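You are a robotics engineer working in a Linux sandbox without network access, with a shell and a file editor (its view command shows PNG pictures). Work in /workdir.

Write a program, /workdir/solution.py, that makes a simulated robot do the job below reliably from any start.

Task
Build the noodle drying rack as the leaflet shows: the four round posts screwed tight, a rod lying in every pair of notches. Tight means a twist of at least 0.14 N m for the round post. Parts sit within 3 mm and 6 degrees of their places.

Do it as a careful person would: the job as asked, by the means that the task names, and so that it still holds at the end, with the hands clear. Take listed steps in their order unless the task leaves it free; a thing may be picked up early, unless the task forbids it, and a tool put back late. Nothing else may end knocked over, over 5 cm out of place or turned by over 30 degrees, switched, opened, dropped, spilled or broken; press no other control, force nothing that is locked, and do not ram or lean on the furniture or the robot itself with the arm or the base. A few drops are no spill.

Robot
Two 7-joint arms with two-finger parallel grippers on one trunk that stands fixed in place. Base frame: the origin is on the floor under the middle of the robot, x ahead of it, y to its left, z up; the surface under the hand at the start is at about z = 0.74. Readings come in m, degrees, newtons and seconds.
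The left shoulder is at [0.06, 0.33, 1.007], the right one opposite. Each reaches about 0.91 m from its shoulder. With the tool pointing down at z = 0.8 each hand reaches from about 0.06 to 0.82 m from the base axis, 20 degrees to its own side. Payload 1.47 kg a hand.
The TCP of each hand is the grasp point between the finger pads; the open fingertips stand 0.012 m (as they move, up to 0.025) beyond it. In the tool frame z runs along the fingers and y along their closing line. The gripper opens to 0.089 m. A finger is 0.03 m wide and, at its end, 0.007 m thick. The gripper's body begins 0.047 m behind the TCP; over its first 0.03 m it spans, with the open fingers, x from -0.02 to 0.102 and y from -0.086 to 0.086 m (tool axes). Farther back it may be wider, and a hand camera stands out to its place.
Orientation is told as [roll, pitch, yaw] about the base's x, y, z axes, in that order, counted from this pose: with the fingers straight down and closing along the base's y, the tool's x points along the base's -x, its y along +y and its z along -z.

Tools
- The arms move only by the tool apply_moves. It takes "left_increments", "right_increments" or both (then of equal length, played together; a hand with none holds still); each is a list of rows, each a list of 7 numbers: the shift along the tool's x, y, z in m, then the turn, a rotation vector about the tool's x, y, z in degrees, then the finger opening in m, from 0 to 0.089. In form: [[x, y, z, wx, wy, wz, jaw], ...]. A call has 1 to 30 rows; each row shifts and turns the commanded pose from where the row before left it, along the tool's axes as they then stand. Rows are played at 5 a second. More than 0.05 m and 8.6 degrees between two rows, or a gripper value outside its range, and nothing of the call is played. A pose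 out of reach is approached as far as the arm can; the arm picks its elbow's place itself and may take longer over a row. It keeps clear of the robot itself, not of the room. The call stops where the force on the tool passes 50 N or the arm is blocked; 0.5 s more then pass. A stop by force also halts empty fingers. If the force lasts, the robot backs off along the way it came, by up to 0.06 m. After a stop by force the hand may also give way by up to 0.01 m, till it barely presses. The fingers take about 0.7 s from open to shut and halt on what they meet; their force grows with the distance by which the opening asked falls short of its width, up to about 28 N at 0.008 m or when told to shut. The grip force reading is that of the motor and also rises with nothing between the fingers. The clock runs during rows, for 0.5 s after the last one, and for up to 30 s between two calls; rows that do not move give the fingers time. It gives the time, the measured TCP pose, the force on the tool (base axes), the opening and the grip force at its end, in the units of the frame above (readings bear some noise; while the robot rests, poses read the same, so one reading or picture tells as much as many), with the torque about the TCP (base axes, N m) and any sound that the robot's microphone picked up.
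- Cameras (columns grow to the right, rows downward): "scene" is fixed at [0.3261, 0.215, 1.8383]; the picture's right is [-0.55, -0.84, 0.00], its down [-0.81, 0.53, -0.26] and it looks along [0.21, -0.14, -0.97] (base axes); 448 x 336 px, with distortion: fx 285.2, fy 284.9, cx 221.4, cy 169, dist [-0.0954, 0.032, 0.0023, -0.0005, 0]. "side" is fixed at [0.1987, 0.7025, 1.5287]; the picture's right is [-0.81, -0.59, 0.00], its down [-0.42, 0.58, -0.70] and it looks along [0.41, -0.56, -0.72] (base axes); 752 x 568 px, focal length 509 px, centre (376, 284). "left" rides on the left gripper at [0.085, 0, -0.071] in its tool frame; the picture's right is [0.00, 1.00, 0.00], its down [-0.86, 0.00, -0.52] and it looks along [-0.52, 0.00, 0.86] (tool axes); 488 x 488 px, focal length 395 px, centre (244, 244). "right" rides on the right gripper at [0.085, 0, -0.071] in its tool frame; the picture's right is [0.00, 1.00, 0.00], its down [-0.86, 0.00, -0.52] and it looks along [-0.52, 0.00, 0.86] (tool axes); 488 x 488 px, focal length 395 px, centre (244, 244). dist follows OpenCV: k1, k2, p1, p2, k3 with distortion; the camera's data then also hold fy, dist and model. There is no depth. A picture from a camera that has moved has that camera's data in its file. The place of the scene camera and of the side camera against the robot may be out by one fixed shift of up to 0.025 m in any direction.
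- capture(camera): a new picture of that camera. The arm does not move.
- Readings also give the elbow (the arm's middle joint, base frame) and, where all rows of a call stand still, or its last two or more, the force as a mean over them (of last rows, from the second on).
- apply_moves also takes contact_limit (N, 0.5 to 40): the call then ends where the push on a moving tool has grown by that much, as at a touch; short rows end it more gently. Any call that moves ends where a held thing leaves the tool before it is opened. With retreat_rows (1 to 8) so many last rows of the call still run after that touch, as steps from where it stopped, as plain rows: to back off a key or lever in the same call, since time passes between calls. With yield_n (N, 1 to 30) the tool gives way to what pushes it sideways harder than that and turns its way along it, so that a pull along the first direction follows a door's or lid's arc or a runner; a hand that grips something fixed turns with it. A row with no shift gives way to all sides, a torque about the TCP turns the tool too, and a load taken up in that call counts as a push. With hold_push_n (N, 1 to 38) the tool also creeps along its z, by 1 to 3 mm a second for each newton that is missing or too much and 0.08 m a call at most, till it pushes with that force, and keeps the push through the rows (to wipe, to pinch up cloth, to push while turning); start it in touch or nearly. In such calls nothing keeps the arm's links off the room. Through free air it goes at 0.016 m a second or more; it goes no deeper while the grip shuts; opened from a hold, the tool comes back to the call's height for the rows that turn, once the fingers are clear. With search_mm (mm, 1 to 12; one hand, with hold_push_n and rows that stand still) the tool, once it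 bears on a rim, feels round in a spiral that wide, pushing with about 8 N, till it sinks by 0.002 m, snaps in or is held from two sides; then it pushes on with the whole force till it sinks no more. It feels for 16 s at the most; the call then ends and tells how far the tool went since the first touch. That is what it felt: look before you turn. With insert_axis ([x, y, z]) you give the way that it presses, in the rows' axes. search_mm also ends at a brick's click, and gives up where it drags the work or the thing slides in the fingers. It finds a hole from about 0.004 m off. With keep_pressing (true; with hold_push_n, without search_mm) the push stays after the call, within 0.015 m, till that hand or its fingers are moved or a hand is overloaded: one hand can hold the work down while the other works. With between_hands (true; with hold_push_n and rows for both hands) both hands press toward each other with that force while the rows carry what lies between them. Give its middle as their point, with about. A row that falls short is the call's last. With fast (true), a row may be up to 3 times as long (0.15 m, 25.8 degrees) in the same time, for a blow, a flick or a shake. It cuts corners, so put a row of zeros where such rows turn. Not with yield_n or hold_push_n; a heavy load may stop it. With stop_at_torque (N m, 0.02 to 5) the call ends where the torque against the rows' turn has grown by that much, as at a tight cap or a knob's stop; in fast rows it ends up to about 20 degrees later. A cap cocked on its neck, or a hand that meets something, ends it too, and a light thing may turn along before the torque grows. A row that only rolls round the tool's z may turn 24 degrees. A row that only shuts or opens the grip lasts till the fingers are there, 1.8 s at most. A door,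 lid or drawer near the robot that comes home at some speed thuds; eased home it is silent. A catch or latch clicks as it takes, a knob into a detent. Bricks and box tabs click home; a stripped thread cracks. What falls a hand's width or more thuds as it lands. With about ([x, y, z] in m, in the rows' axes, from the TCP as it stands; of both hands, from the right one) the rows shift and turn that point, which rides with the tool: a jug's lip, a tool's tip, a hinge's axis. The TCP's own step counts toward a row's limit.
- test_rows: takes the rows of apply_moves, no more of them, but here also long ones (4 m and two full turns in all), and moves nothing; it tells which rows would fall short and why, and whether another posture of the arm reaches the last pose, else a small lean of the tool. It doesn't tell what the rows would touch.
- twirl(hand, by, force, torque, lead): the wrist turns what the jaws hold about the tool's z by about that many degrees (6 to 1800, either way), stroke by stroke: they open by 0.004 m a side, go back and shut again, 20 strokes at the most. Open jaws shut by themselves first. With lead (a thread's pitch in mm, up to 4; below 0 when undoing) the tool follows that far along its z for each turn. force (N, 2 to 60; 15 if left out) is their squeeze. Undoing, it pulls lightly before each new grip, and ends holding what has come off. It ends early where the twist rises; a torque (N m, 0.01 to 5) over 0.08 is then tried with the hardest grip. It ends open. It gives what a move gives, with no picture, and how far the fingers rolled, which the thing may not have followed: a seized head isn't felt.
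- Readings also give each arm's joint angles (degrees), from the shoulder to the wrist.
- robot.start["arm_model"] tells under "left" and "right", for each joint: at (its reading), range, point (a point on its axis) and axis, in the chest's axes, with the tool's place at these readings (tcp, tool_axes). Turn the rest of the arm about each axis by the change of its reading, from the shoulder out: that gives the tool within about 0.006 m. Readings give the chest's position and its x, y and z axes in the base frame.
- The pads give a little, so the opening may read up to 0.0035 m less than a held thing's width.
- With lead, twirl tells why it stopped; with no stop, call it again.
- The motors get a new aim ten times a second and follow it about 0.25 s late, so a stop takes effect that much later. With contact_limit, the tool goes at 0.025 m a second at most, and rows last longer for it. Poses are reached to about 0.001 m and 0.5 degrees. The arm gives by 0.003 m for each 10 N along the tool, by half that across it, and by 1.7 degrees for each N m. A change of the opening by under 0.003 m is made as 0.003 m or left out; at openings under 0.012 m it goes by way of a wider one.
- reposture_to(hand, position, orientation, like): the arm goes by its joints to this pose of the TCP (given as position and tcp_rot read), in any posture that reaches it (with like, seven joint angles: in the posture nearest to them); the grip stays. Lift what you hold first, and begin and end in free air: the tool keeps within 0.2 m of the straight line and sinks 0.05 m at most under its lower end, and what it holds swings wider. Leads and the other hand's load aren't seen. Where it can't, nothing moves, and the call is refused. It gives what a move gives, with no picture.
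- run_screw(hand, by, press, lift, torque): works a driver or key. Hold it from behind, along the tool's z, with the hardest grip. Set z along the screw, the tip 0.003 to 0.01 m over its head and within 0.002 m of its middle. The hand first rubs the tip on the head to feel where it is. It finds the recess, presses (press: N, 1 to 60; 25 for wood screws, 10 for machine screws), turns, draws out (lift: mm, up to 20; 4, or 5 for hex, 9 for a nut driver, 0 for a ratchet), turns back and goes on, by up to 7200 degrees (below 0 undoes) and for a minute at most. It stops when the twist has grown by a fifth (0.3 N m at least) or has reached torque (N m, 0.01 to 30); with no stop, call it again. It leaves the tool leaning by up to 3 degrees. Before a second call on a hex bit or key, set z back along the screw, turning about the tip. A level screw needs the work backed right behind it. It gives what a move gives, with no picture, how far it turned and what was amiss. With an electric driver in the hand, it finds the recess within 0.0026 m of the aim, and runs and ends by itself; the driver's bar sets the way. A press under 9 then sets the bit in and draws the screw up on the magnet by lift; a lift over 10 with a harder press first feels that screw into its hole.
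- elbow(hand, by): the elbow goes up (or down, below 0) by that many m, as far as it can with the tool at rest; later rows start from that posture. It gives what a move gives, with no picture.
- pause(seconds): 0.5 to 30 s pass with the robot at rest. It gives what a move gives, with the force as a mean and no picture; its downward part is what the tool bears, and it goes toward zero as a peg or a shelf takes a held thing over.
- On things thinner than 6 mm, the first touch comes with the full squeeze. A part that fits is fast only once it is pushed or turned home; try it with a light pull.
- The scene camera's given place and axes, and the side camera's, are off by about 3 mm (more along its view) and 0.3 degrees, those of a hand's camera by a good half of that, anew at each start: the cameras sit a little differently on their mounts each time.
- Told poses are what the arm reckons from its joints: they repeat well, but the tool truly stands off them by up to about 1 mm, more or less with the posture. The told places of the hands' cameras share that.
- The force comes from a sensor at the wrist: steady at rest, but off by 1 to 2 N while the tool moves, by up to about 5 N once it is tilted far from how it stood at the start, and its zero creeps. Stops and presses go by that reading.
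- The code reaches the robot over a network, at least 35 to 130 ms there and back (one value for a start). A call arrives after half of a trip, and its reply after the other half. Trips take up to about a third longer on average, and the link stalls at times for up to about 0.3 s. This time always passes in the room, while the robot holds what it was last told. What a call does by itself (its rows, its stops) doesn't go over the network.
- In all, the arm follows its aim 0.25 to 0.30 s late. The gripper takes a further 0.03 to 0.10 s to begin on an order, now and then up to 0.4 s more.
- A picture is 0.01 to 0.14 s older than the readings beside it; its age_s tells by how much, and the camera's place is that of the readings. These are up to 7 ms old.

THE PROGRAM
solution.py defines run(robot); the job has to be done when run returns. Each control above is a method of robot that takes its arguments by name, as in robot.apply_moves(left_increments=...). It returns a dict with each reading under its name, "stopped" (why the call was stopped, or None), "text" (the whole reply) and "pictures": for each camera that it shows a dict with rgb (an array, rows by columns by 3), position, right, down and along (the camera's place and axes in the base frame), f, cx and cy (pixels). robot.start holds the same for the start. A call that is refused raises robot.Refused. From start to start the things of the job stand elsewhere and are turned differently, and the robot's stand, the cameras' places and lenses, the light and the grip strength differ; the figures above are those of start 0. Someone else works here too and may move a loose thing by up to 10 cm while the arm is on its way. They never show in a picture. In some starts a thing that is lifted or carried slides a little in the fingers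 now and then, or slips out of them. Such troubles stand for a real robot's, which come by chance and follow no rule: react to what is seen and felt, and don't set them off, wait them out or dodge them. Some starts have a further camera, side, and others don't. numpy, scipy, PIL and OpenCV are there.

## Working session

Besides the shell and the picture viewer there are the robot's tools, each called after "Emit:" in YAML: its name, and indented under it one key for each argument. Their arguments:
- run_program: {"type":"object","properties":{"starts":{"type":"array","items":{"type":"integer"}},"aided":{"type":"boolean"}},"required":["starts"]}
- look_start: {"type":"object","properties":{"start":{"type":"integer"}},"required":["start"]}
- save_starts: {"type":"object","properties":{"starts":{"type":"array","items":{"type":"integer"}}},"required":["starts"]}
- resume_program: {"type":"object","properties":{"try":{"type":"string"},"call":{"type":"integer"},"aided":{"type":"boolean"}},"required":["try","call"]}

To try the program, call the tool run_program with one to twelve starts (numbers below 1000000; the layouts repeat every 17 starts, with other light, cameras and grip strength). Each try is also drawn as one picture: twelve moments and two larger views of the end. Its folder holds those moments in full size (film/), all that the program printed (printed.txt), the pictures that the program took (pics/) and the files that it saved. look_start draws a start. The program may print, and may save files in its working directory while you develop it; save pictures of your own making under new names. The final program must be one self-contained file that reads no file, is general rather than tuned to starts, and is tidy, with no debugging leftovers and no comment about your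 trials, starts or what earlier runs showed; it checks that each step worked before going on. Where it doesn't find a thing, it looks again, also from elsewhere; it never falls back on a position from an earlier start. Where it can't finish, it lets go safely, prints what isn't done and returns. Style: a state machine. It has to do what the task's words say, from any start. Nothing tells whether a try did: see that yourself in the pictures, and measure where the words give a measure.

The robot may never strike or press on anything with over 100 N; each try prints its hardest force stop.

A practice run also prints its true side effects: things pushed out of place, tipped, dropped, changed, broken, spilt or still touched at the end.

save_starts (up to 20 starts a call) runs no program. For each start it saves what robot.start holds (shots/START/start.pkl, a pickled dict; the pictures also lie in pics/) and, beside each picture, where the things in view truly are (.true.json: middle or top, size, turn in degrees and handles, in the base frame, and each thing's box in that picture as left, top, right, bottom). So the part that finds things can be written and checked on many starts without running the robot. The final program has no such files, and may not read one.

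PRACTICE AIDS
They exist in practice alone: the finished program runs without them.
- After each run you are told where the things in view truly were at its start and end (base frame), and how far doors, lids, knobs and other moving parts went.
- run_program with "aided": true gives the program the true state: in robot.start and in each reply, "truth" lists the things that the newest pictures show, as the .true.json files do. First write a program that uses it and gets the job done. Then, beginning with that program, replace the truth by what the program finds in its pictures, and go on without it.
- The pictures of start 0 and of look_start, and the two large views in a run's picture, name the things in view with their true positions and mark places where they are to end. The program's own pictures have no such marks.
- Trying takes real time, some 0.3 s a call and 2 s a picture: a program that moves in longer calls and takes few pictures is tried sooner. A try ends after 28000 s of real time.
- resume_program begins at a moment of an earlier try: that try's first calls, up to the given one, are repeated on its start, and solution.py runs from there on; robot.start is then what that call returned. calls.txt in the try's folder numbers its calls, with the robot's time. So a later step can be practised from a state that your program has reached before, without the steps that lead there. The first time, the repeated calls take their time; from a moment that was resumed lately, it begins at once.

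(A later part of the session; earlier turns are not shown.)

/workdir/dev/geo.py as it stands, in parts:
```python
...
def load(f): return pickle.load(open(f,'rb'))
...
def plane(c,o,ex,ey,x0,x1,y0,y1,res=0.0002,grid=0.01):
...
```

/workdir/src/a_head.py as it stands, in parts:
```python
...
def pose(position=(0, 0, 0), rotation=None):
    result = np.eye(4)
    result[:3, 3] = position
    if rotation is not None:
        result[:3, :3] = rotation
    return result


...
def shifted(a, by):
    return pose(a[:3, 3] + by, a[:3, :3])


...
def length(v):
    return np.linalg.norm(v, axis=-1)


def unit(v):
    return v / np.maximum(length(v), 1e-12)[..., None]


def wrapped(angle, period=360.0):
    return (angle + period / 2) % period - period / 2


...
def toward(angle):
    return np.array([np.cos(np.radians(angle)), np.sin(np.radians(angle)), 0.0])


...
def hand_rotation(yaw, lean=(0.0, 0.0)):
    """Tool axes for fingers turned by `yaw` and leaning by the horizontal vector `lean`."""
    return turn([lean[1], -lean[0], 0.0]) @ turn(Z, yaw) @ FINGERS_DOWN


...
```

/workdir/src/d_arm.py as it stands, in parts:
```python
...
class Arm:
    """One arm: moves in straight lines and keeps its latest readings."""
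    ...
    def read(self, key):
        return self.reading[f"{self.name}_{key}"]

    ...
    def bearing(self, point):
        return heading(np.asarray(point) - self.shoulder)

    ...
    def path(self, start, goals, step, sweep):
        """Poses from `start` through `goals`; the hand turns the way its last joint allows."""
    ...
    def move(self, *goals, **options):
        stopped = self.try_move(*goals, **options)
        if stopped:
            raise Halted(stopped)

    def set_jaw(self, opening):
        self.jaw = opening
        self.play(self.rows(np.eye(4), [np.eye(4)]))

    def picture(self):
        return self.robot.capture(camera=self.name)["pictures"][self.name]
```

View /workdir/v/a.png

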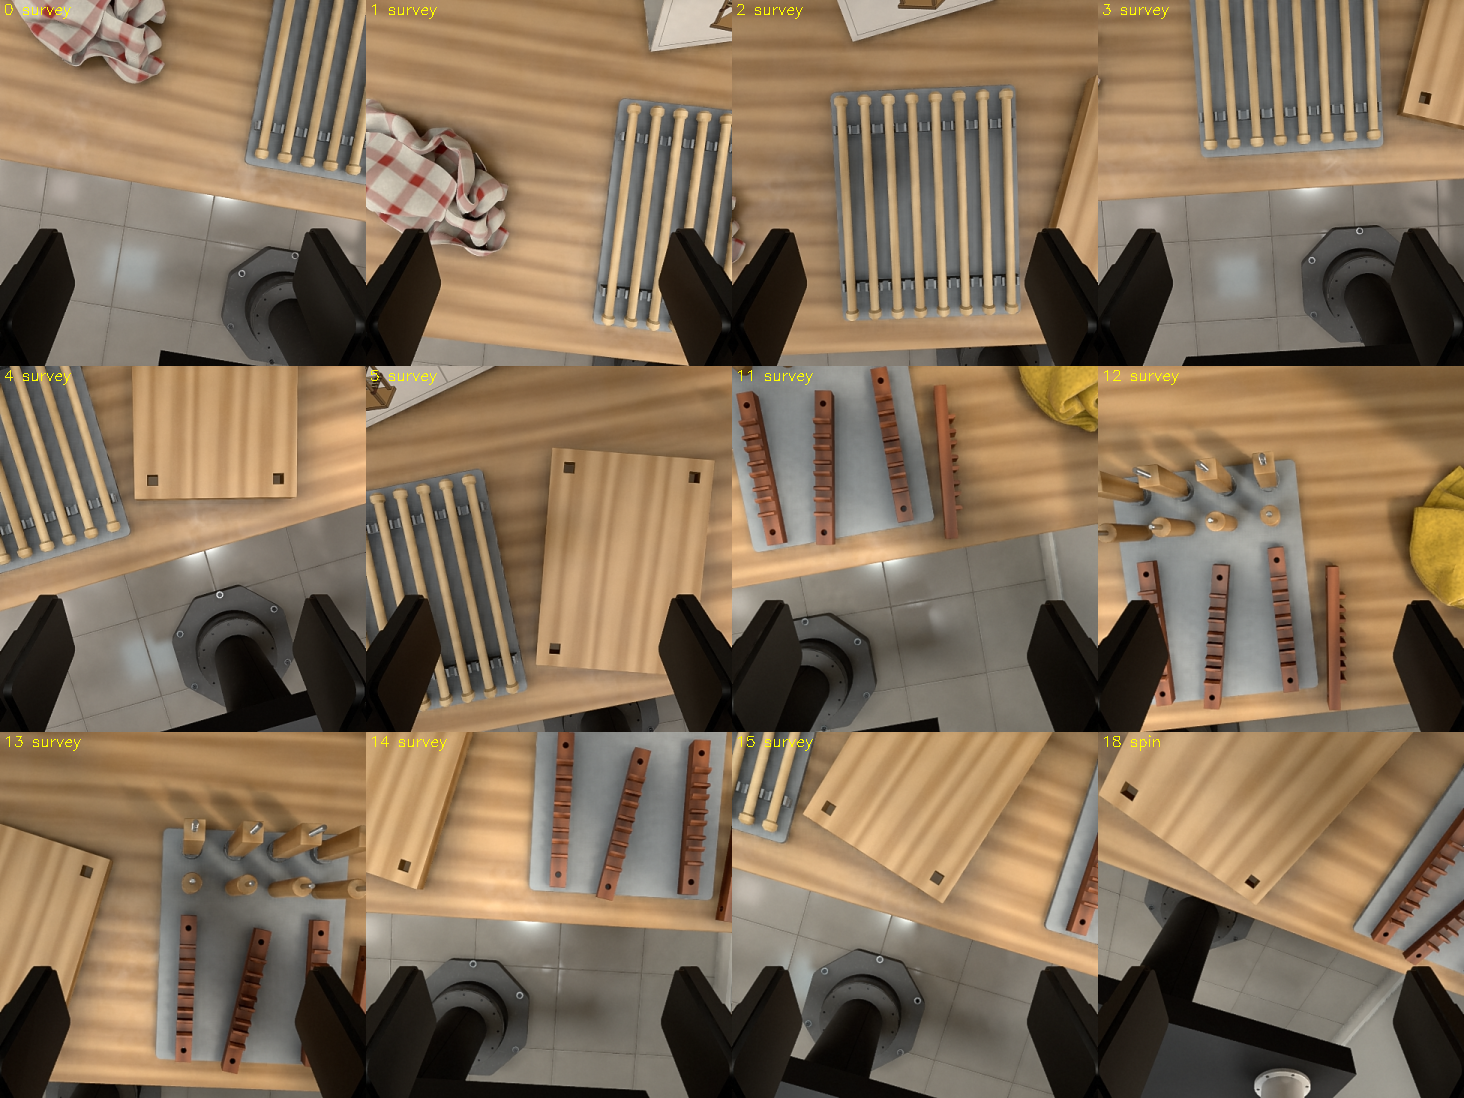

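```bash
cd /workdir; cat > dev/e10.py <<'EOF'

import pickle
CAM=np.array([0.085,0,-0.071])
def run(robot):
    arms={n:Arm(robot,n) for n in('left','right')}
    out=[]; T=robot.start['truth']
    def view(a,cam,yaw,lean):
        R=hand_rotation(yaw,lean); return pose(np.array(cam)-R@CAM,R)
    def snap(a,tag):
        p=dict(a.picture()); p['tool']=a.pose; p['arm']=a.name; p['tag']=tag; p['width']=a.read('width'); p['q']=a.read('joint angles'); out.append(p)
    def park(a): 
        g=view(a,[0.42,0.50*a.side,1.2],180+20*a.side,(15,0)); a.move(shifted(a.pose,[0,0,max(0,1.08-a.pose[2,3])]),g)
    for a in arms.values(): park(a)
    for a in arms.values():
        for x,y in ((0.50,0.46),(0.71,0.46),(0.71,0.26),(0.50,0.26),(0.50,0.06),(0.71,0.06)):
            c=[x,y*a.side,1.19]; b=a.bearing(c)*0.5
            a.move(view(a,c,180+b,28*toward(b)[:2])); snap(a,'survey')
        b=[t for t in T if 'base' in t['name']][0]['centre']
        c=np.array([b[0],b[1],0.96]); d=c-a.shoulder; d[2]=0; c-=unit(d)*max(0,length(d)-0.64)
        for w in (-120,0,120):
            az=a.bearing(c); a.move(pose(c,hand_rotation(180+az+w))); snap(a,'spin')
        if a.name=='left':
            r=[t for t in T if 'rod' in t['name']][0]
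            a.move(pose(c+[0,0,0.05],hand_rotation(180)),pose(r['centre']+0.15*Z,hand_rotation(180))); snap(a,'rod')
        else:
            r=min([t for t in T if 'rail' in t['name']],key=lambda t:t['centre'][1])
            a.move(pose(c+[0,0,0.05],hand_rotation(180)),pose(r['centre']+0.2*Z,hand_rotation(180)),pose(r['centre']+0.12*Z,hand_rotation(180+wrapped(r['yaw']+90,180)))); snap(a,'rail')
            r=max([t for t in T if 'square' in t['name']],key=lambda t:t['centre'][1])
            a.move(shifted(a.pose,0.08*Z),pose(r['centre']+0.12*Z,hand_rotation(180,(15,0)))); snap(a,'post')
            for j in (0.04,0.0):
                a.set_jaw(j); snap(a,'jaw')
            a.jaw=0.089
        park(a)
    pickle.dump(dict(views=out,truth=T,end=arms['right'].reading['truth']),open('data.pkl','wb'))
EOF
cat src/a_head.py src/d_arm.py dev/e10.py > solution.py
```

```text
(no output)
```

Emit:
run_program:
  starts: [1,2,4,5,7,9,10,14,15,16]
  aided: true

```text
start 1: the program ran to its end; ended at 94 s after 52 calls; force stops 0; side effects: none; picture: runs/015_start1/film.png
truly, at the start (base frame, m): noodle rack base middle [0.656, -0.035, 0.753], turned 164.0 degrees; square post middle [0.793, -0.29, 0.817], turned -90.0 degrees; square post middle [0.793, -0.35, 0.817], turned -90.0 degrees; square post middle [0.793, -0.41, 0.817], turned -90.0 degrees; square post middle [0.793, -0.47, 0.817], turned -90.0 degrees; notched rail middle [0.598, -0.29, 0.76], turned -90.0 degrees; notched rail middle [0.584, -0.374, 0.76], turned 79.0 degrees; notched rail middle [0.563, -0.541, 0.751], turned 85.0 degrees; notched rail middle [0.598, -0.47, 0.76], turned -90.0 degrees; drying rod middle [0.663, 0.375, 0.762], turned 0.0 degrees; drying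 rod middle [0.663, 0.343, 0.762], turned 0.0 degrees; drying rod middle [0.663, 0.311, 0.762], turned 0.0 degrees; drying rod middle [0.663, 0.279, 0.762], turned 0.0 degrees; drying rod middle [0.663, 0.247, 0.762], turned 0.0 degrees; drying rod middle [0.663, 0.215, 0.762], turned 0.0 degrees; drying rod middle [0.663, 0.183, 0.762], turned 0.0 degrees
truly, at the end (base frame, m): noodle rack base middle [0.656, -0.035, 0.753], turned 164.0 degrees; square post middle [0.793, -0.29, 0.817], turned -90.0 degrees; square post middle [0.793, -0.35, 0.817], turned -90.0 degrees; square post middle [0.793, -0.41, 0.817], turned -90.0 degrees; square post middle [0.793, -0.47, 0.817], turned -90.0 degrees; notched rail middle [0.598, -0.29, 0.76], turned -90.0 degrees; notched rail middle [0.584, -0.374, 0.76], turned 79.0 degrees; notched rail middle [0.563, -0.541, 0.751], turned 85.0 degrees; notched rail middle [0.598, -0.47, 0.76], turned -90.0 degrees; drying rod middle [0.663, 0.375, 0.762], turned 0.0 degrees; drying rod middle [0.663, 0.343, 0.762], turned 0.0 degrees; drying rod middle [0.663, 0.311, 0.762], turned 0.0 degrees; drying rod middle [0.663, 0.279, 0.762], turned 0.0 degrees; drying rod middle [0.663, 0.247, 0.762], turned 0.0 degrees; drying rod middle [0.663, 0.215, 0.762], turned 0.0 degrees; drying rod middle [0.663, 0.183, 0.762], turned 0.0 degrees

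start 2: the program ran to its end; ended at 95 s after 52 calls; force stops 0; side effects: none; picture: runs/015_start2/film.png
truly, at the start (base frame, m): noodle rack base middle [0.672, -0.064, 0.753], turned -165.0 degrees; square post middle [0.793, -0.29, 0.817], turned -90.0 degrees; square post middle [0.793, -0.35, 0.817], turned -90.0 degrees; square post middle [0.793, -0.41, 0.817], turned -90.0 degrees; square post middle [0.793, -0.47, 0.817], turned -90.0 degrees; notched rail middle [0.601, -0.271, 0.76], turned 83.0 degrees; notched rail middle [0.598, -0.35, 0.76], turned -90.0 degrees; notched rail middle [0.598, -0.41, 0.76], turned -90.0 degrees; notched rail middle [0.583, -0.497, 0.76], turned 69.0 degrees; drying rod middle [0.672, 0.372, 0.762], turned 1.0 degrees; drying rod middle [0.672, 0.34, 0.762], turned 1.0 degrees; drying rod middle [0.673, 0.308, 0.762], turned 1.0 degrees; drying rod middle [0.673, 0.276, 0.762], turned 1.0 degrees; drying rod middle [0.674, 0.244, 0.762], turned 1.0 degrees; drying rod middle [0.674, 0.212, 0.762], turned 1.0 degrees; drying rod middle [0.674, 0.18, 0.762], turned 1.0 degrees
truly, at the end (base frame, m): noodle rack base middle [0.672, -0.064, 0.753], turned -165.0 degrees; square post middle [0.793, -0.29, 0.817], turned -90.0 degrees; square post middle [0.793, -0.35, 0.817], turned -90.0 degrees; square post middle [0.793, -0.41, 0.817], turned -90.0 degrees; square post middle [0.793, -0.47, 0.817], turned -90.0 degrees; notched rail middle [0.601, -0.271, 0.76], turned 83.0 degrees; notched rail middle [0.598, -0.35, 0.76], turned -90.0 degrees; notched rail middle [0.598, -0.41, 0.76], turned -90.0 degrees; notched rail middle [0.583, -0.497, 0.76], turned 69.0 degrees; drying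 rod middle [0.672, 0.372, 0.762], turned 1.0 degrees; drying rod middle [0.672, 0.34, 0.762], turned 1.0 degrees; drying rod middle [0.673, 0.308, 0.762], turned 1.0 degrees; drying rod middle [0.673, 0.276, 0.762], turned 1.0 degrees; drying rod middle [0.674, 0.244, 0.762], turned 1.0 degrees; drying rod middle [0.674, 0.212, 0.762], turned 1.0 degrees; drying rod middle [0.674, 0.18, 0.762], turned 1.0 degrees

start 4: the program ran to its end; ended at 93 s after 51 calls; force stops 0; side effects: none; picture: runs/015_start4/film.png
truly, at the start (base frame, m): noodle rack base middle [0.517, 0.093, 0.753], turned 11.0 degrees; square post middle [0.643, -0.14, 0.817], turned -90.0 degrees; square post middle [0.643, -0.2, 0.817], turned -90.0 degrees; square post middle [0.643, -0.26, 0.817], turned -90.0 degrees; square post middle [0.643, -0.32, 0.817], turned -90.0 degrees; notched rail middle [0.448, -0.14, 0.76], turned -90.0 degrees; notched rail middle [0.448, -0.2, 0.76], turned -90.0 degrees; notched rail middle [0.448, -0.26, 0.76], turned -90.0 degrees; notched rail middle [0.42, -0.337, 0.76], turned -78.0 degrees; drying rod middle [0.516, 0.524, 0.762], turned -2.0 degrees; drying rod middle [0.515, 0.492, 0.762], turned -2.0 degrees; drying rod middle [0.514, 0.46, 0.762], turned -2.0 degrees; drying rod middle [0.513, 0.428, 0.762], turned -2.0 degrees; drying rod middle [0.511, 0.396, 0.762], turned -2.0 degrees; drying rod middle [0.51, 0.364, 0.762], turned -2.0 degrees; drying rod middle [0.509, 0.332, 0.762], turned -2.0 degrees
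truly, at the end (base frame, m): noodle rack base middle [0.517, 0.093, 0.753], turned 11.0 degrees; square post middle [0.643, -0.14, 0.817], turned -90.0 degrees; square post middle [0.643, -0.2, 0.817], turned -90.0 degrees; square post middle [0.643, -0.26, 0.817], turned -90.0 degrees; square post middle [0.643, -0.32, 0.817], turned -90.0 degrees; notched rail middle [0.448, -0.14, 0.76], turned -90.0 degrees; notched rail middle [0.448, -0.2, 0.76], turned -90.0 degrees; notched rail middle [0.448, -0.26, 0.76], turned -90.0 degrees; notched rail middle [0.42, -0.337, 0.76], turned -78.0 degrees; drying rod middle [0.516, 0.524, 0.762], turned -2.0 degrees; drying rod middle [0.515, 0.492, 0.762], turned -2.0 degrees; drying rod middle [0.514, 0.46, 0.762], turned -2.0 degrees; drying rod middle [0.513, 0.428, 0.762], turned -2.0 degrees; drying rod middle [0.511, 0.396, 0.762], turned -2.0 degrees; drying rod middle [0.51, 0.364, 0.762], turned -2.0 degrees; drying rod middle [0.509, 0.332, 0.762], turned -2.0 degrees

start 5: the program ran to its end; ended at 92 s after 52 calls; force stops 0; side effects: none; picture: runs/015_start5/film.png
truly, at the start (base frame, m): noodle rack base middle [0.547, -0.049, 0.753], turned -95.0 degrees; square post middle [0.693, -0.29, 0.817], turned -90.0 degrees; square post middle [0.693, -0.35, 0.817], turned -90.0 degrees; square post middle [0.693, -0.41, 0.817], turned -90.0 degrees; square post middle [0.693, -0.47, 0.817], turned -90.0 degrees; notched rail middle [0.528, -0.252, 0.76], turned -89.0 degrees; notched rail middle [0.475, -0.351, 0.76], turned 103.0 degrees; notched rail middle [0.498, -0.41, 0.76], turned -90.0 degrees; notched rail middle [0.569, -0.544, 0.751], turned 92.0 degrees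; drying rod middle [0.592, 0.411, 0.749], turned -1.0 degrees; drying rod middle [0.555, 0.34, 0.762], turned 0.0 degrees; drying rod middle [0.555, 0.308, 0.762], turned 0.0 degrees; drying rod middle [0.555, 0.276, 0.762], turned 0.0 degrees; drying rod middle [0.555, 0.244, 0.762], turned 0.0 degrees; drying rod middle [0.555, 0.212, 0.762], turned 0.0 degrees; drying rod middle [0.555, 0.18, 0.762], turned 0.0 degrees
truly, at the end (base frame, m): noodle rack base middle [0.547, -0.049, 0.753], turned -95.0 degrees; square post middle [0.693, -0.29, 0.817], turned -90.0 degrees; square post middle [0.693, -0.35, 0.817], turned -90.0 degrees; square post middle [0.693, -0.41, 0.817], turned -90.0 degrees; square post middle [0.693, -0.47, 0.817], turned -90.0 degrees; notched rail middle [0.528, -0.252, 0.76], turned -89.0 degrees; notched rail middle [0.475, -0.351, 0.76], turned 103.0 degrees; notched rail middle [0.498, -0.41, 0.76], turned -90.0 degrees; notched rail middle [0.569, -0.544, 0.751], turned 92.0 degrees; drying rod middle [0.592, 0.411, 0.749], turned -1.0 degrees; drying rod middle [0.555, 0.34, 0.762], turned 0.0 degrees; drying rod middle [0.555, 0.308, 0.762], turned 0.0 degrees; drying rod middle [0.555, 0.276, 0.762], turned 0.0 degrees; drying rod middle [0.555, 0.244, 0.762], turned 0.0 degrees; drying rod middle [0.555, 0.212, 0.762], turned 0.0 degrees; drying rod middle [0.555, 0.18, 0.762], turned 0.0 degrees

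start 7: the program ran to its end; ended at 101 s after 53 calls; force stops 0; side effects: none; picture: runs/015_start7/film.png
truly, at the start (base frame, m): noodle rack base middle [0.659, 0.108, 0.753], turned -91.0 degrees; square post middle [0.743, -0.14, 0.817], turned -90.0 degrees; square post middle [0.743, -0.2, 0.817], turned -90.0 degrees; square post middle [0.743, -0.26, 0.817], turned -90.0 degrees; square post middle [0.743, -0.32, 0.817], turned -90.0 degrees; notched rail middle [0.548, -0.14, 0.76], turned -90.0 degrees; notched rail middle [0.548, -0.2, 0.76], turned -90.0 degrees; notched rail middle [0.505, -0.26, 0.76], turned -91.0 degrees; notched rail middle [0.525, -0.345, 0.76], turned -89.0 degrees; drying rod middle [0.605, 0.522, 0.762], turned 0.0 degrees; drying rod middle [0.605, 0.49, 0.762], turned 0.0 degrees; drying rod middle [0.605, 0.458, 0.762], turned 0.0 degrees; drying rod middle [0.605, 0.426, 0.762], turned 0.0 degrees; drying rod middle [0.605, 0.394, 0.762], turned 0.0 degrees; drying rod middle [0.605, 0.362, 0.762], turned 0.0 degrees; drying rod middle [0.605, 0.33, 0.762], turned 0.0 degrees
truly, at the end (base frame, m): noodle rack base middle [0.659, 0.108, 0.753], turned -91.0 degrees; square post middle [0.743, -0.14, 0.817], turned -90.0 degrees; square post middle [0.743, -0.2, 0.817], turned -90.0 degrees; square post middle [0.743, -0.26, 0.817], turned -90.0 degrees; square post middle [0.743, -0.32, 0.817], turned -90.0 degrees; notched rail middle [0.548, -0.14, 0.76], turned -90.0 degrees; notched rail middle [0.548, -0.2, 0.76], turned -90.0 degrees; notched rail middle [0.505, -0.26, 0.76], turned -91.0 degrees; notched rail middle [0.525, -0.345, 0.76], turned -89.0 degrees; drying rod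 middle [0.605, 0.522, 0.762], turned 0.0 degrees; drying rod middle [0.605, 0.49, 0.762], turned 0.0 degrees; drying rod middle [0.605, 0.458, 0.762], turned 0.0 degrees; drying rod middle [0.605, 0.426, 0.762], turned 0.0 degrees; drying rod middle [0.605, 0.394, 0.762], turned 0.0 degrees; drying rod middle [0.605, 0.362, 0.762], turned 0.0 degrees; drying rod middle [0.605, 0.33, 0.762], turned 0.0 degrees

start 9: the program ran to its end; ended at 93 s after 52 calls; force stops 0; side effects: none; picture: runs/015_start9/film.png
truly, at the start (base frame, m): noodle rack base middle [0.658, -0.021, 0.753], turned -1.0 degrees; square post middle [0.793, -0.24, 0.817], turned -90.0 degrees; square post middle [0.793, -0.3, 0.817], turned -90.0 degrees; square post middle [0.793, -0.36, 0.817], turned -90.0 degrees; square post middle [0.793, -0.42, 0.817], turned -90.0 degrees; notched rail middle [0.598, -0.24, 0.76], turned -90.0 degrees; notched rail middle [0.598, -0.3, 0.76], turned -90.0 degrees; notched rail middle [0.575, -0.346, 0.76], turned -88.0 degrees; notched rail middle [0.565, -0.466, 0.76], turned -71.0 degrees; drying rod middle [0.655, 0.422, 0.762], turned 0.0 degrees; drying rod middle [0.655, 0.39, 0.762], turned 0.0 degrees; drying rod middle [0.655, 0.358, 0.762], turned 0.0 degrees; drying rod middle [0.655, 0.326, 0.762], turned 0.0 degrees; drying rod middle [0.655, 0.294, 0.762], turned 0.0 degrees; drying rod middle [0.655, 0.262, 0.762], turned 0.0 degrees; drying rod middle [0.655, 0.23, 0.762], turned 0.0 degrees
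truly, at the end (base frame, m): noodle rack base middle [0.658, -0.021, 0.753], turned -1.0 degrees; square post middle [0.793, -0.24, 0.817], turned -90.0 degrees; square post middle [0.793, -0.3, 0.817], turned -90.0 degrees; square post middle [0.793, -0.36, 0.817], turned -90.0 degrees; square post middle [0.793, -0.42, 0.817], turned -90.0 degrees; notched rail middle [0.598, -0.24, 0.76], turned -90.0 degrees; notched rail middle [0.598, -0.3, 0.76], turned -90.0 degrees; notched rail middle [0.575, -0.346, 0.76], turned -88.0 degrees; notched rail middle [0.565, -0.466, 0.76], turned -71.0 degrees; drying rod middle [0.655, 0.422, 0.762], turned 0.0 degrees; drying rod middle [0.655, 0.39, 0.762], turned 0.0 degrees; drying rod middle [0.655, 0.358, 0.762], turned 0.0 degrees; drying rod middle [0.655, 0.326, 0.762], turned 0.0 degrees; drying rod middle [0.655, 0.294, 0.762], turned 0.0 degrees; drying rod middle [0.655, 0.262, 0.762], turned 0.0 degrees; drying rod middle [0.655, 0.23, 0.762], turned 0.0 degrees

start 10: the program ran to its end; ended at 88 s after 51 calls; force stops 0; side effects: none; picture: runs/015_start10/film.png
truly, at the start (base frame, m): noodle rack base middle [0.693, 0.041, 0.753], turned -92.0 degrees; square post middle [0.793, -0.19, 0.817], turned -90.0 degrees; square post middle [0.793, -0.25, 0.817], turned -90.0 degrees; square post middle [0.793, -0.31, 0.817], turned -90.0 degrees; square post middle [0.793, -0.37, 0.817], turned -90.0 degrees; notched rail middle [0.598, -0.19, 0.76], turned -90.0 degrees; notched rail middle [0.598, -0.25, 0.76], turned -90.0 degrees; notched rail middle [0.598, -0.31, 0.76], turned -90.0 degrees; notched rail middle [0.584, -0.373, 0.76], turned 95.0 degrees; drying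 rod middle [0.655, 0.472, 0.762], turned 0.0 degrees; drying rod middle [0.655, 0.44, 0.762], turned 0.0 degrees; drying rod middle [0.655, 0.408, 0.762], turned 0.0 degrees; drying rod middle [0.655, 0.376, 0.762], turned 0.0 degrees; drying rod middle [0.655, 0.344, 0.762], turned 0.0 degrees; drying rod middle [0.655, 0.312, 0.762], turned 0.0 degrees; drying rod middle [0.655, 0.28, 0.762], turned 0.0 degrees
truly, at the end (base frame, m): noodle rack base middle [0.693, 0.041, 0.753], turned -92.0 degrees; square post middle [0.793, -0.19, 0.817], turned -90.0 degrees; square post middle [0.793, -0.25, 0.817], turned -90.0 degrees; square post middle [0.793, -0.31, 0.817], turned -90.0 degrees; square post middle [0.793, -0.37, 0.817], turned -90.0 degrees; notched rail middle [0.598, -0.19, 0.76], turned -90.0 degrees; notched rail middle [0.598, -0.25, 0.76], turned -90.0 degrees; notched rail middle [0.598, -0.31, 0.76], turned -90.0 degrees; notched rail middle [0.584, -0.373, 0.76], turned 95.0 degrees; drying rod middle [0.655, 0.472, 0.762], turned 0.0 degrees; drying rod middle [0.655, 0.44, 0.762], turned 0.0 degrees; drying rod middle [0.655, 0.408, 0.762], turned 0.0 degrees; drying rod middle [0.655, 0.376, 0.762], turned 0.0 degrees; drying rod middle [0.655, 0.344, 0.762], turned 0.0 degrees; drying rod middle [0.655, 0.312, 0.762], turned 0.0 degrees; drying rod middle [0.655, 0.28, 0.762], turned 0.0 degrees

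start 14: the program ran to its end; ended at 90 s after 52 calls; force stops 0; side effects: none; picture: runs/015_start14/film.png
truly, at the start (base frame, m): noodle rack base middle [0.699, 0.039, 0.753], turned -81.0 degrees; square post middle [0.793, -0.19, 0.817], turned -90.0 degrees; square post middle [0.793, -0.25, 0.817], turned -90.0 degrees; square post middle [0.793, -0.31, 0.817], turned -90.0 degrees; square post middle [0.793, -0.37, 0.817], turned -90.0 degrees; notched rail middle [0.598, -0.19, 0.76], turned -90.0 degrees; notched rail middle [0.598, -0.25, 0.76], turned -90.0 degrees; notched rail middle [0.598, -0.31, 0.76], turned -90.0 degrees; notched rail middle [0.558, -0.365, 0.76], turned 90.0 degrees; drying rod middle [0.637, 0.476, 0.762], turned 3.0 degrees; drying rod middle [0.638, 0.444, 0.762], turned 3.0 degrees; drying rod middle [0.64, 0.412, 0.762], turned 3.0 degrees; drying rod middle [0.641, 0.381, 0.762], turned 3.0 degrees; drying rod middle [0.643, 0.349, 0.762], turned 3.0 degrees; drying rod middle [0.644, 0.317, 0.762], turned 3.0 degrees; drying rod middle [0.646, 0.285, 0.762], turned 3.0 degrees
truly, at the end (base frame, m): noodle rack base middle [0.699, 0.039, 0.753], turned -81.0 degrees; square post middle [0.793, -0.19, 0.817], turned -90.0 degrees; square post middle [0.793, -0.25, 0.817], turned -90.0 degrees; square post middle [0.793, -0.31, 0.817], turned -90.0 degrees; square post middle [0.793, -0.37, 0.817], turned -90.0 degrees; notched rail middle [0.598, -0.19, 0.76], turned -90.0 degrees; notched rail middle [0.598, -0.25, 0.76], turned -90.0 degrees; notched rail middle [0.598, -0.31, 0.76], turned -90.0 degrees; notched rail middle [0.558, -0.365, 0.76], turned 90.0 degrees; drying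 rod middle [0.637, 0.476, 0.762], turned 3.0 degrees; drying rod middle [0.638, 0.444, 0.762], turned 3.0 degrees; drying rod middle [0.64, 0.412, 0.762], turned 3.0 degrees; drying rod middle [0.641, 0.381, 0.762], turned 3.0 degrees; drying rod middle [0.643, 0.349, 0.762], turned 3.0 degrees; drying rod middle [0.644, 0.317, 0.762], turned 3.0 degrees; drying rod middle [0.646, 0.285, 0.762], turned 3.0 degrees

start 15: the program ran to its end; ended at 96 s after 52 calls; force stops 0; side effects: none; picture: runs/015_start15/film.png
truly, at the start (base frame, m): noodle rack base middle [0.635, -0.01, 0.753], turned -90.0 degrees; square post middle [0.743, -0.24, 0.817], turned -90.0 degrees; square post middle [0.743, -0.3, 0.817], turned -90.0 degrees; square post middle [0.743, -0.36, 0.817], turned -90.0 degrees; square post middle [0.743, -0.42, 0.817], turned -90.0 degrees; notched rail middle [0.52, -0.242, 0.76], turned -78.0 degrees; notched rail middle [0.548, -0.3, 0.76], turned -90.0 degrees; notched rail middle [0.548, -0.36, 0.76], turned -90.0 degrees; notched rail middle [0.505, -0.405, 0.76], turned -95.0 degrees; drying rod middle [0.605, 0.422, 0.762], turned 0.0 degrees; drying rod middle [0.605, 0.39, 0.762], turned 0.0 degrees; drying rod middle [0.605, 0.358, 0.762], turned 0.0 degrees; drying rod middle [0.605, 0.326, 0.762], turned 0.0 degrees; drying rod middle [0.605, 0.294, 0.762], turned 0.0 degrees; drying rod middle [0.605, 0.262, 0.762], turned 0.0 degrees; drying rod middle [0.605, 0.23, 0.762], turned 0.0 degrees
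truly, at the end (base frame, m): noodle rack base middle [0.635, -0.01, 0.753], turned -90.0 degrees; square post middle [0.743, -0.24, 0.817], turned -90.0 degrees; square post middle [0.743, -0.3, 0.817], turned -90.0 degrees; square post middle [0.743, -0.36, 0.817], turned -90.0 degrees; square post middle [0.743, -0.42, 0.817], turned -90.0 degrees; notched rail middle [0.52, -0.242, 0.76], turned -78.0 degrees; notched rail middle [0.548, -0.3, 0.76], turned -90.0 degrees; notched rail middle [0.548, -0.36, 0.76], turned -90.0 degrees; notched rail middle [0.505, -0.405, 0.76], turned -95.0 degrees; drying rod middle [0.605, 0.422, 0.762], turned 0.0 degrees; drying rod middle [0.605, 0.39, 0.762], turned 0.0 degrees; drying rod middle [0.605, 0.358, 0.762], turned 0.0 degrees; drying rod middle [0.605, 0.326, 0.762], turned 0.0 degrees; drying rod middle [0.605, 0.294, 0.762], turned 0.0 degrees; drying rod middle [0.605, 0.262, 0.762], turned 0.0 degrees; drying rod middle [0.605, 0.23, 0.762], turned 0.0 degrees

start 16: the program ran to its end; ended at 91 s after 53 calls; force stops 0; side effects: none; picture: runs/015_start16/film.png
truly, at the start (base frame, m): noodle rack base middle [0.671, -0.069, 0.753], turned -163.0 degrees; square post middle [0.793, -0.29, 0.817], turned -90.0 degrees; square post middle [0.793, -0.35, 0.817], turned -90.0 degrees; square post middle [0.793, -0.41, 0.817], turned -90.0 degrees; square post middle [0.793, -0.47, 0.817], turned -90.0 degrees; notched rail middle [0.598, -0.29, 0.76], turned -90.0 degrees; notched rail middle [0.555, -0.339, 0.76], turned 88.0 degrees; notched rail middle [0.598, -0.41, 0.76], turned -90.0 degrees; notched rail middle [0.589, -0.49, 0.76], turned 95.0 degrees; drying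 rod middle [0.646, 0.376, 0.762], turned 3.0 degrees; drying rod middle [0.648, 0.344, 0.762], turned 3.0 degrees; drying rod middle [0.649, 0.312, 0.762], turned 3.0 degrees; drying rod middle [0.651, 0.28, 0.762], turned 3.0 degrees; drying rod middle [0.652, 0.248, 0.762], turned 3.0 degrees; drying rod middle [0.654, 0.216, 0.762], turned 3.0 degrees; drying rod middle [0.656, 0.184, 0.762], turned 3.0 degrees
truly, at the end (base frame, m): noodle rack base middle [0.671, -0.069, 0.753], turned -163.0 degrees; square post middle [0.793, -0.29, 0.817], turned -90.0 degrees; square post middle [0.793, -0.35, 0.817], turned -90.0 degrees; square post middle [0.793, -0.41, 0.817], turned -90.0 degrees; square post middle [0.793, -0.47, 0.817], turned -90.0 degrees; notched rail middle [0.598, -0.29, 0.76], turned -90.0 degrees; notched rail middle [0.555, -0.339, 0.76], turned 88.0 degrees; notched rail middle [0.598, -0.41, 0.76], turned -90.0 degrees; notched rail middle [0.589, -0.49, 0.76], turned 95.0 degrees; drying rod middle [0.646, 0.376, 0.762], turned 3.0 degrees; drying rod middle [0.648, 0.344, 0.762], turned 3.0 degrees; drying rod middle [0.649, 0.312, 0.762], turned 3.0 degrees; drying rod middle [0.651, 0.28, 0.762], turned 3.0 degrees; drying rod middle [0.652, 0.248, 0.762], turned 3.0 degrees; drying rod middle [0.654, 0.216, 0.762], turned 3.0 degrees; drying rod middle [0.656, 0.184, 0.762], turned 3.0 degrees
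```

```bash
cd /workdir; cat > dev/o1.py <<'EOF'
import sys; sys.path.insert(0,'dev')
from geo import *
import os
D=load('runs/015_start1/data.pkl'); V=D['views']; print([(i,v['tag']) for i,v in enumerate(V)])
v=[v for v in V if v['tag']=='rail'][0]
a=np.radians(85-90); ex=np.array([np.cos(a),np.sin(a),0]); ey=np.array([-ex[1],ex[0],0])
im1=plane(v,[0.563,-0.541,0.762],ex,ey,-0.115,0.035,-0.022,0.022,res=0.00011,grid=0.005)
v=[v for v in V if v['tag']=='rod'][0]; r=[t for t in D['truth'] if 'rod' in t['name']][0]
im2=plane(v,r['centre'],[1,0,0],[0,1,0],-0.175,-0.025,-0.022,0.022,res=0.00011,grid=0.005)
c=load('runs/010_start17/hy22.pkl'); o=np.array(c['read']['right_position'])
print(o,c['read']['right_tcp_rot'])
im3=plane(c,o,[0,0,-1],[1,0,0],-0.27,0.03,-0.1,0.1,res=0.00044,grid=0.02)
c=load('runs/010_start17/hy89.pkl')
im4=plane(c,o,[0,0,-1],[1,0,0],-0.27,0.03,-0.1,0.1,res=0.00044,grid=0.02)
c=load('runs/010_start17/hx.pkl')
im5=plane(c,o,[0,0,-1],[1,0,0],-0.27,0.03,-0.09,0.11,res=0.00044,grid=0.02)
c=load('runs/010_start17/hy40.pkl')
im6=plane(c,o,[0,0,-1],[1,0,0],-0.07,0.03,-0.005,0.062,res=0.00044/3,grid=0.01)
W=im1.shape[1]; f=lambda a,b:cv2.resize(np.hstack([a,cv2.resize(b,a.shape[1::-1])]),(W,a.shape[0]))
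cv2.imwrite('v/b.png',np.vstack([im1,im2,f(im3,im4),f(im5,im6)]))
EOF
rm -f v/b.png; python dev/o1.py
```

```text
[(0, 'survey'), (1, 'survey'), (2, 'survey'), (3, 'survey'), (4, 'survey'), (5, 'survey'), (6, 'spin'), (7, 'spin'), (8, 'spin'), (9, 'rod'), (10, 'survey'), (11, 'survey'), (12, 'survey'), (13, 'survey'), (14, 'survey'), (15, 'survey'), (16, 'spin'), (17, 'spin'), (18, 'spin'), (19, 'rail'), (20, 'post'), (21, 'jaw'), (22, 'jaw')]
[ 0.4196 -0.0999  1.1008] [-0.1, 0.3, -90.2]
```

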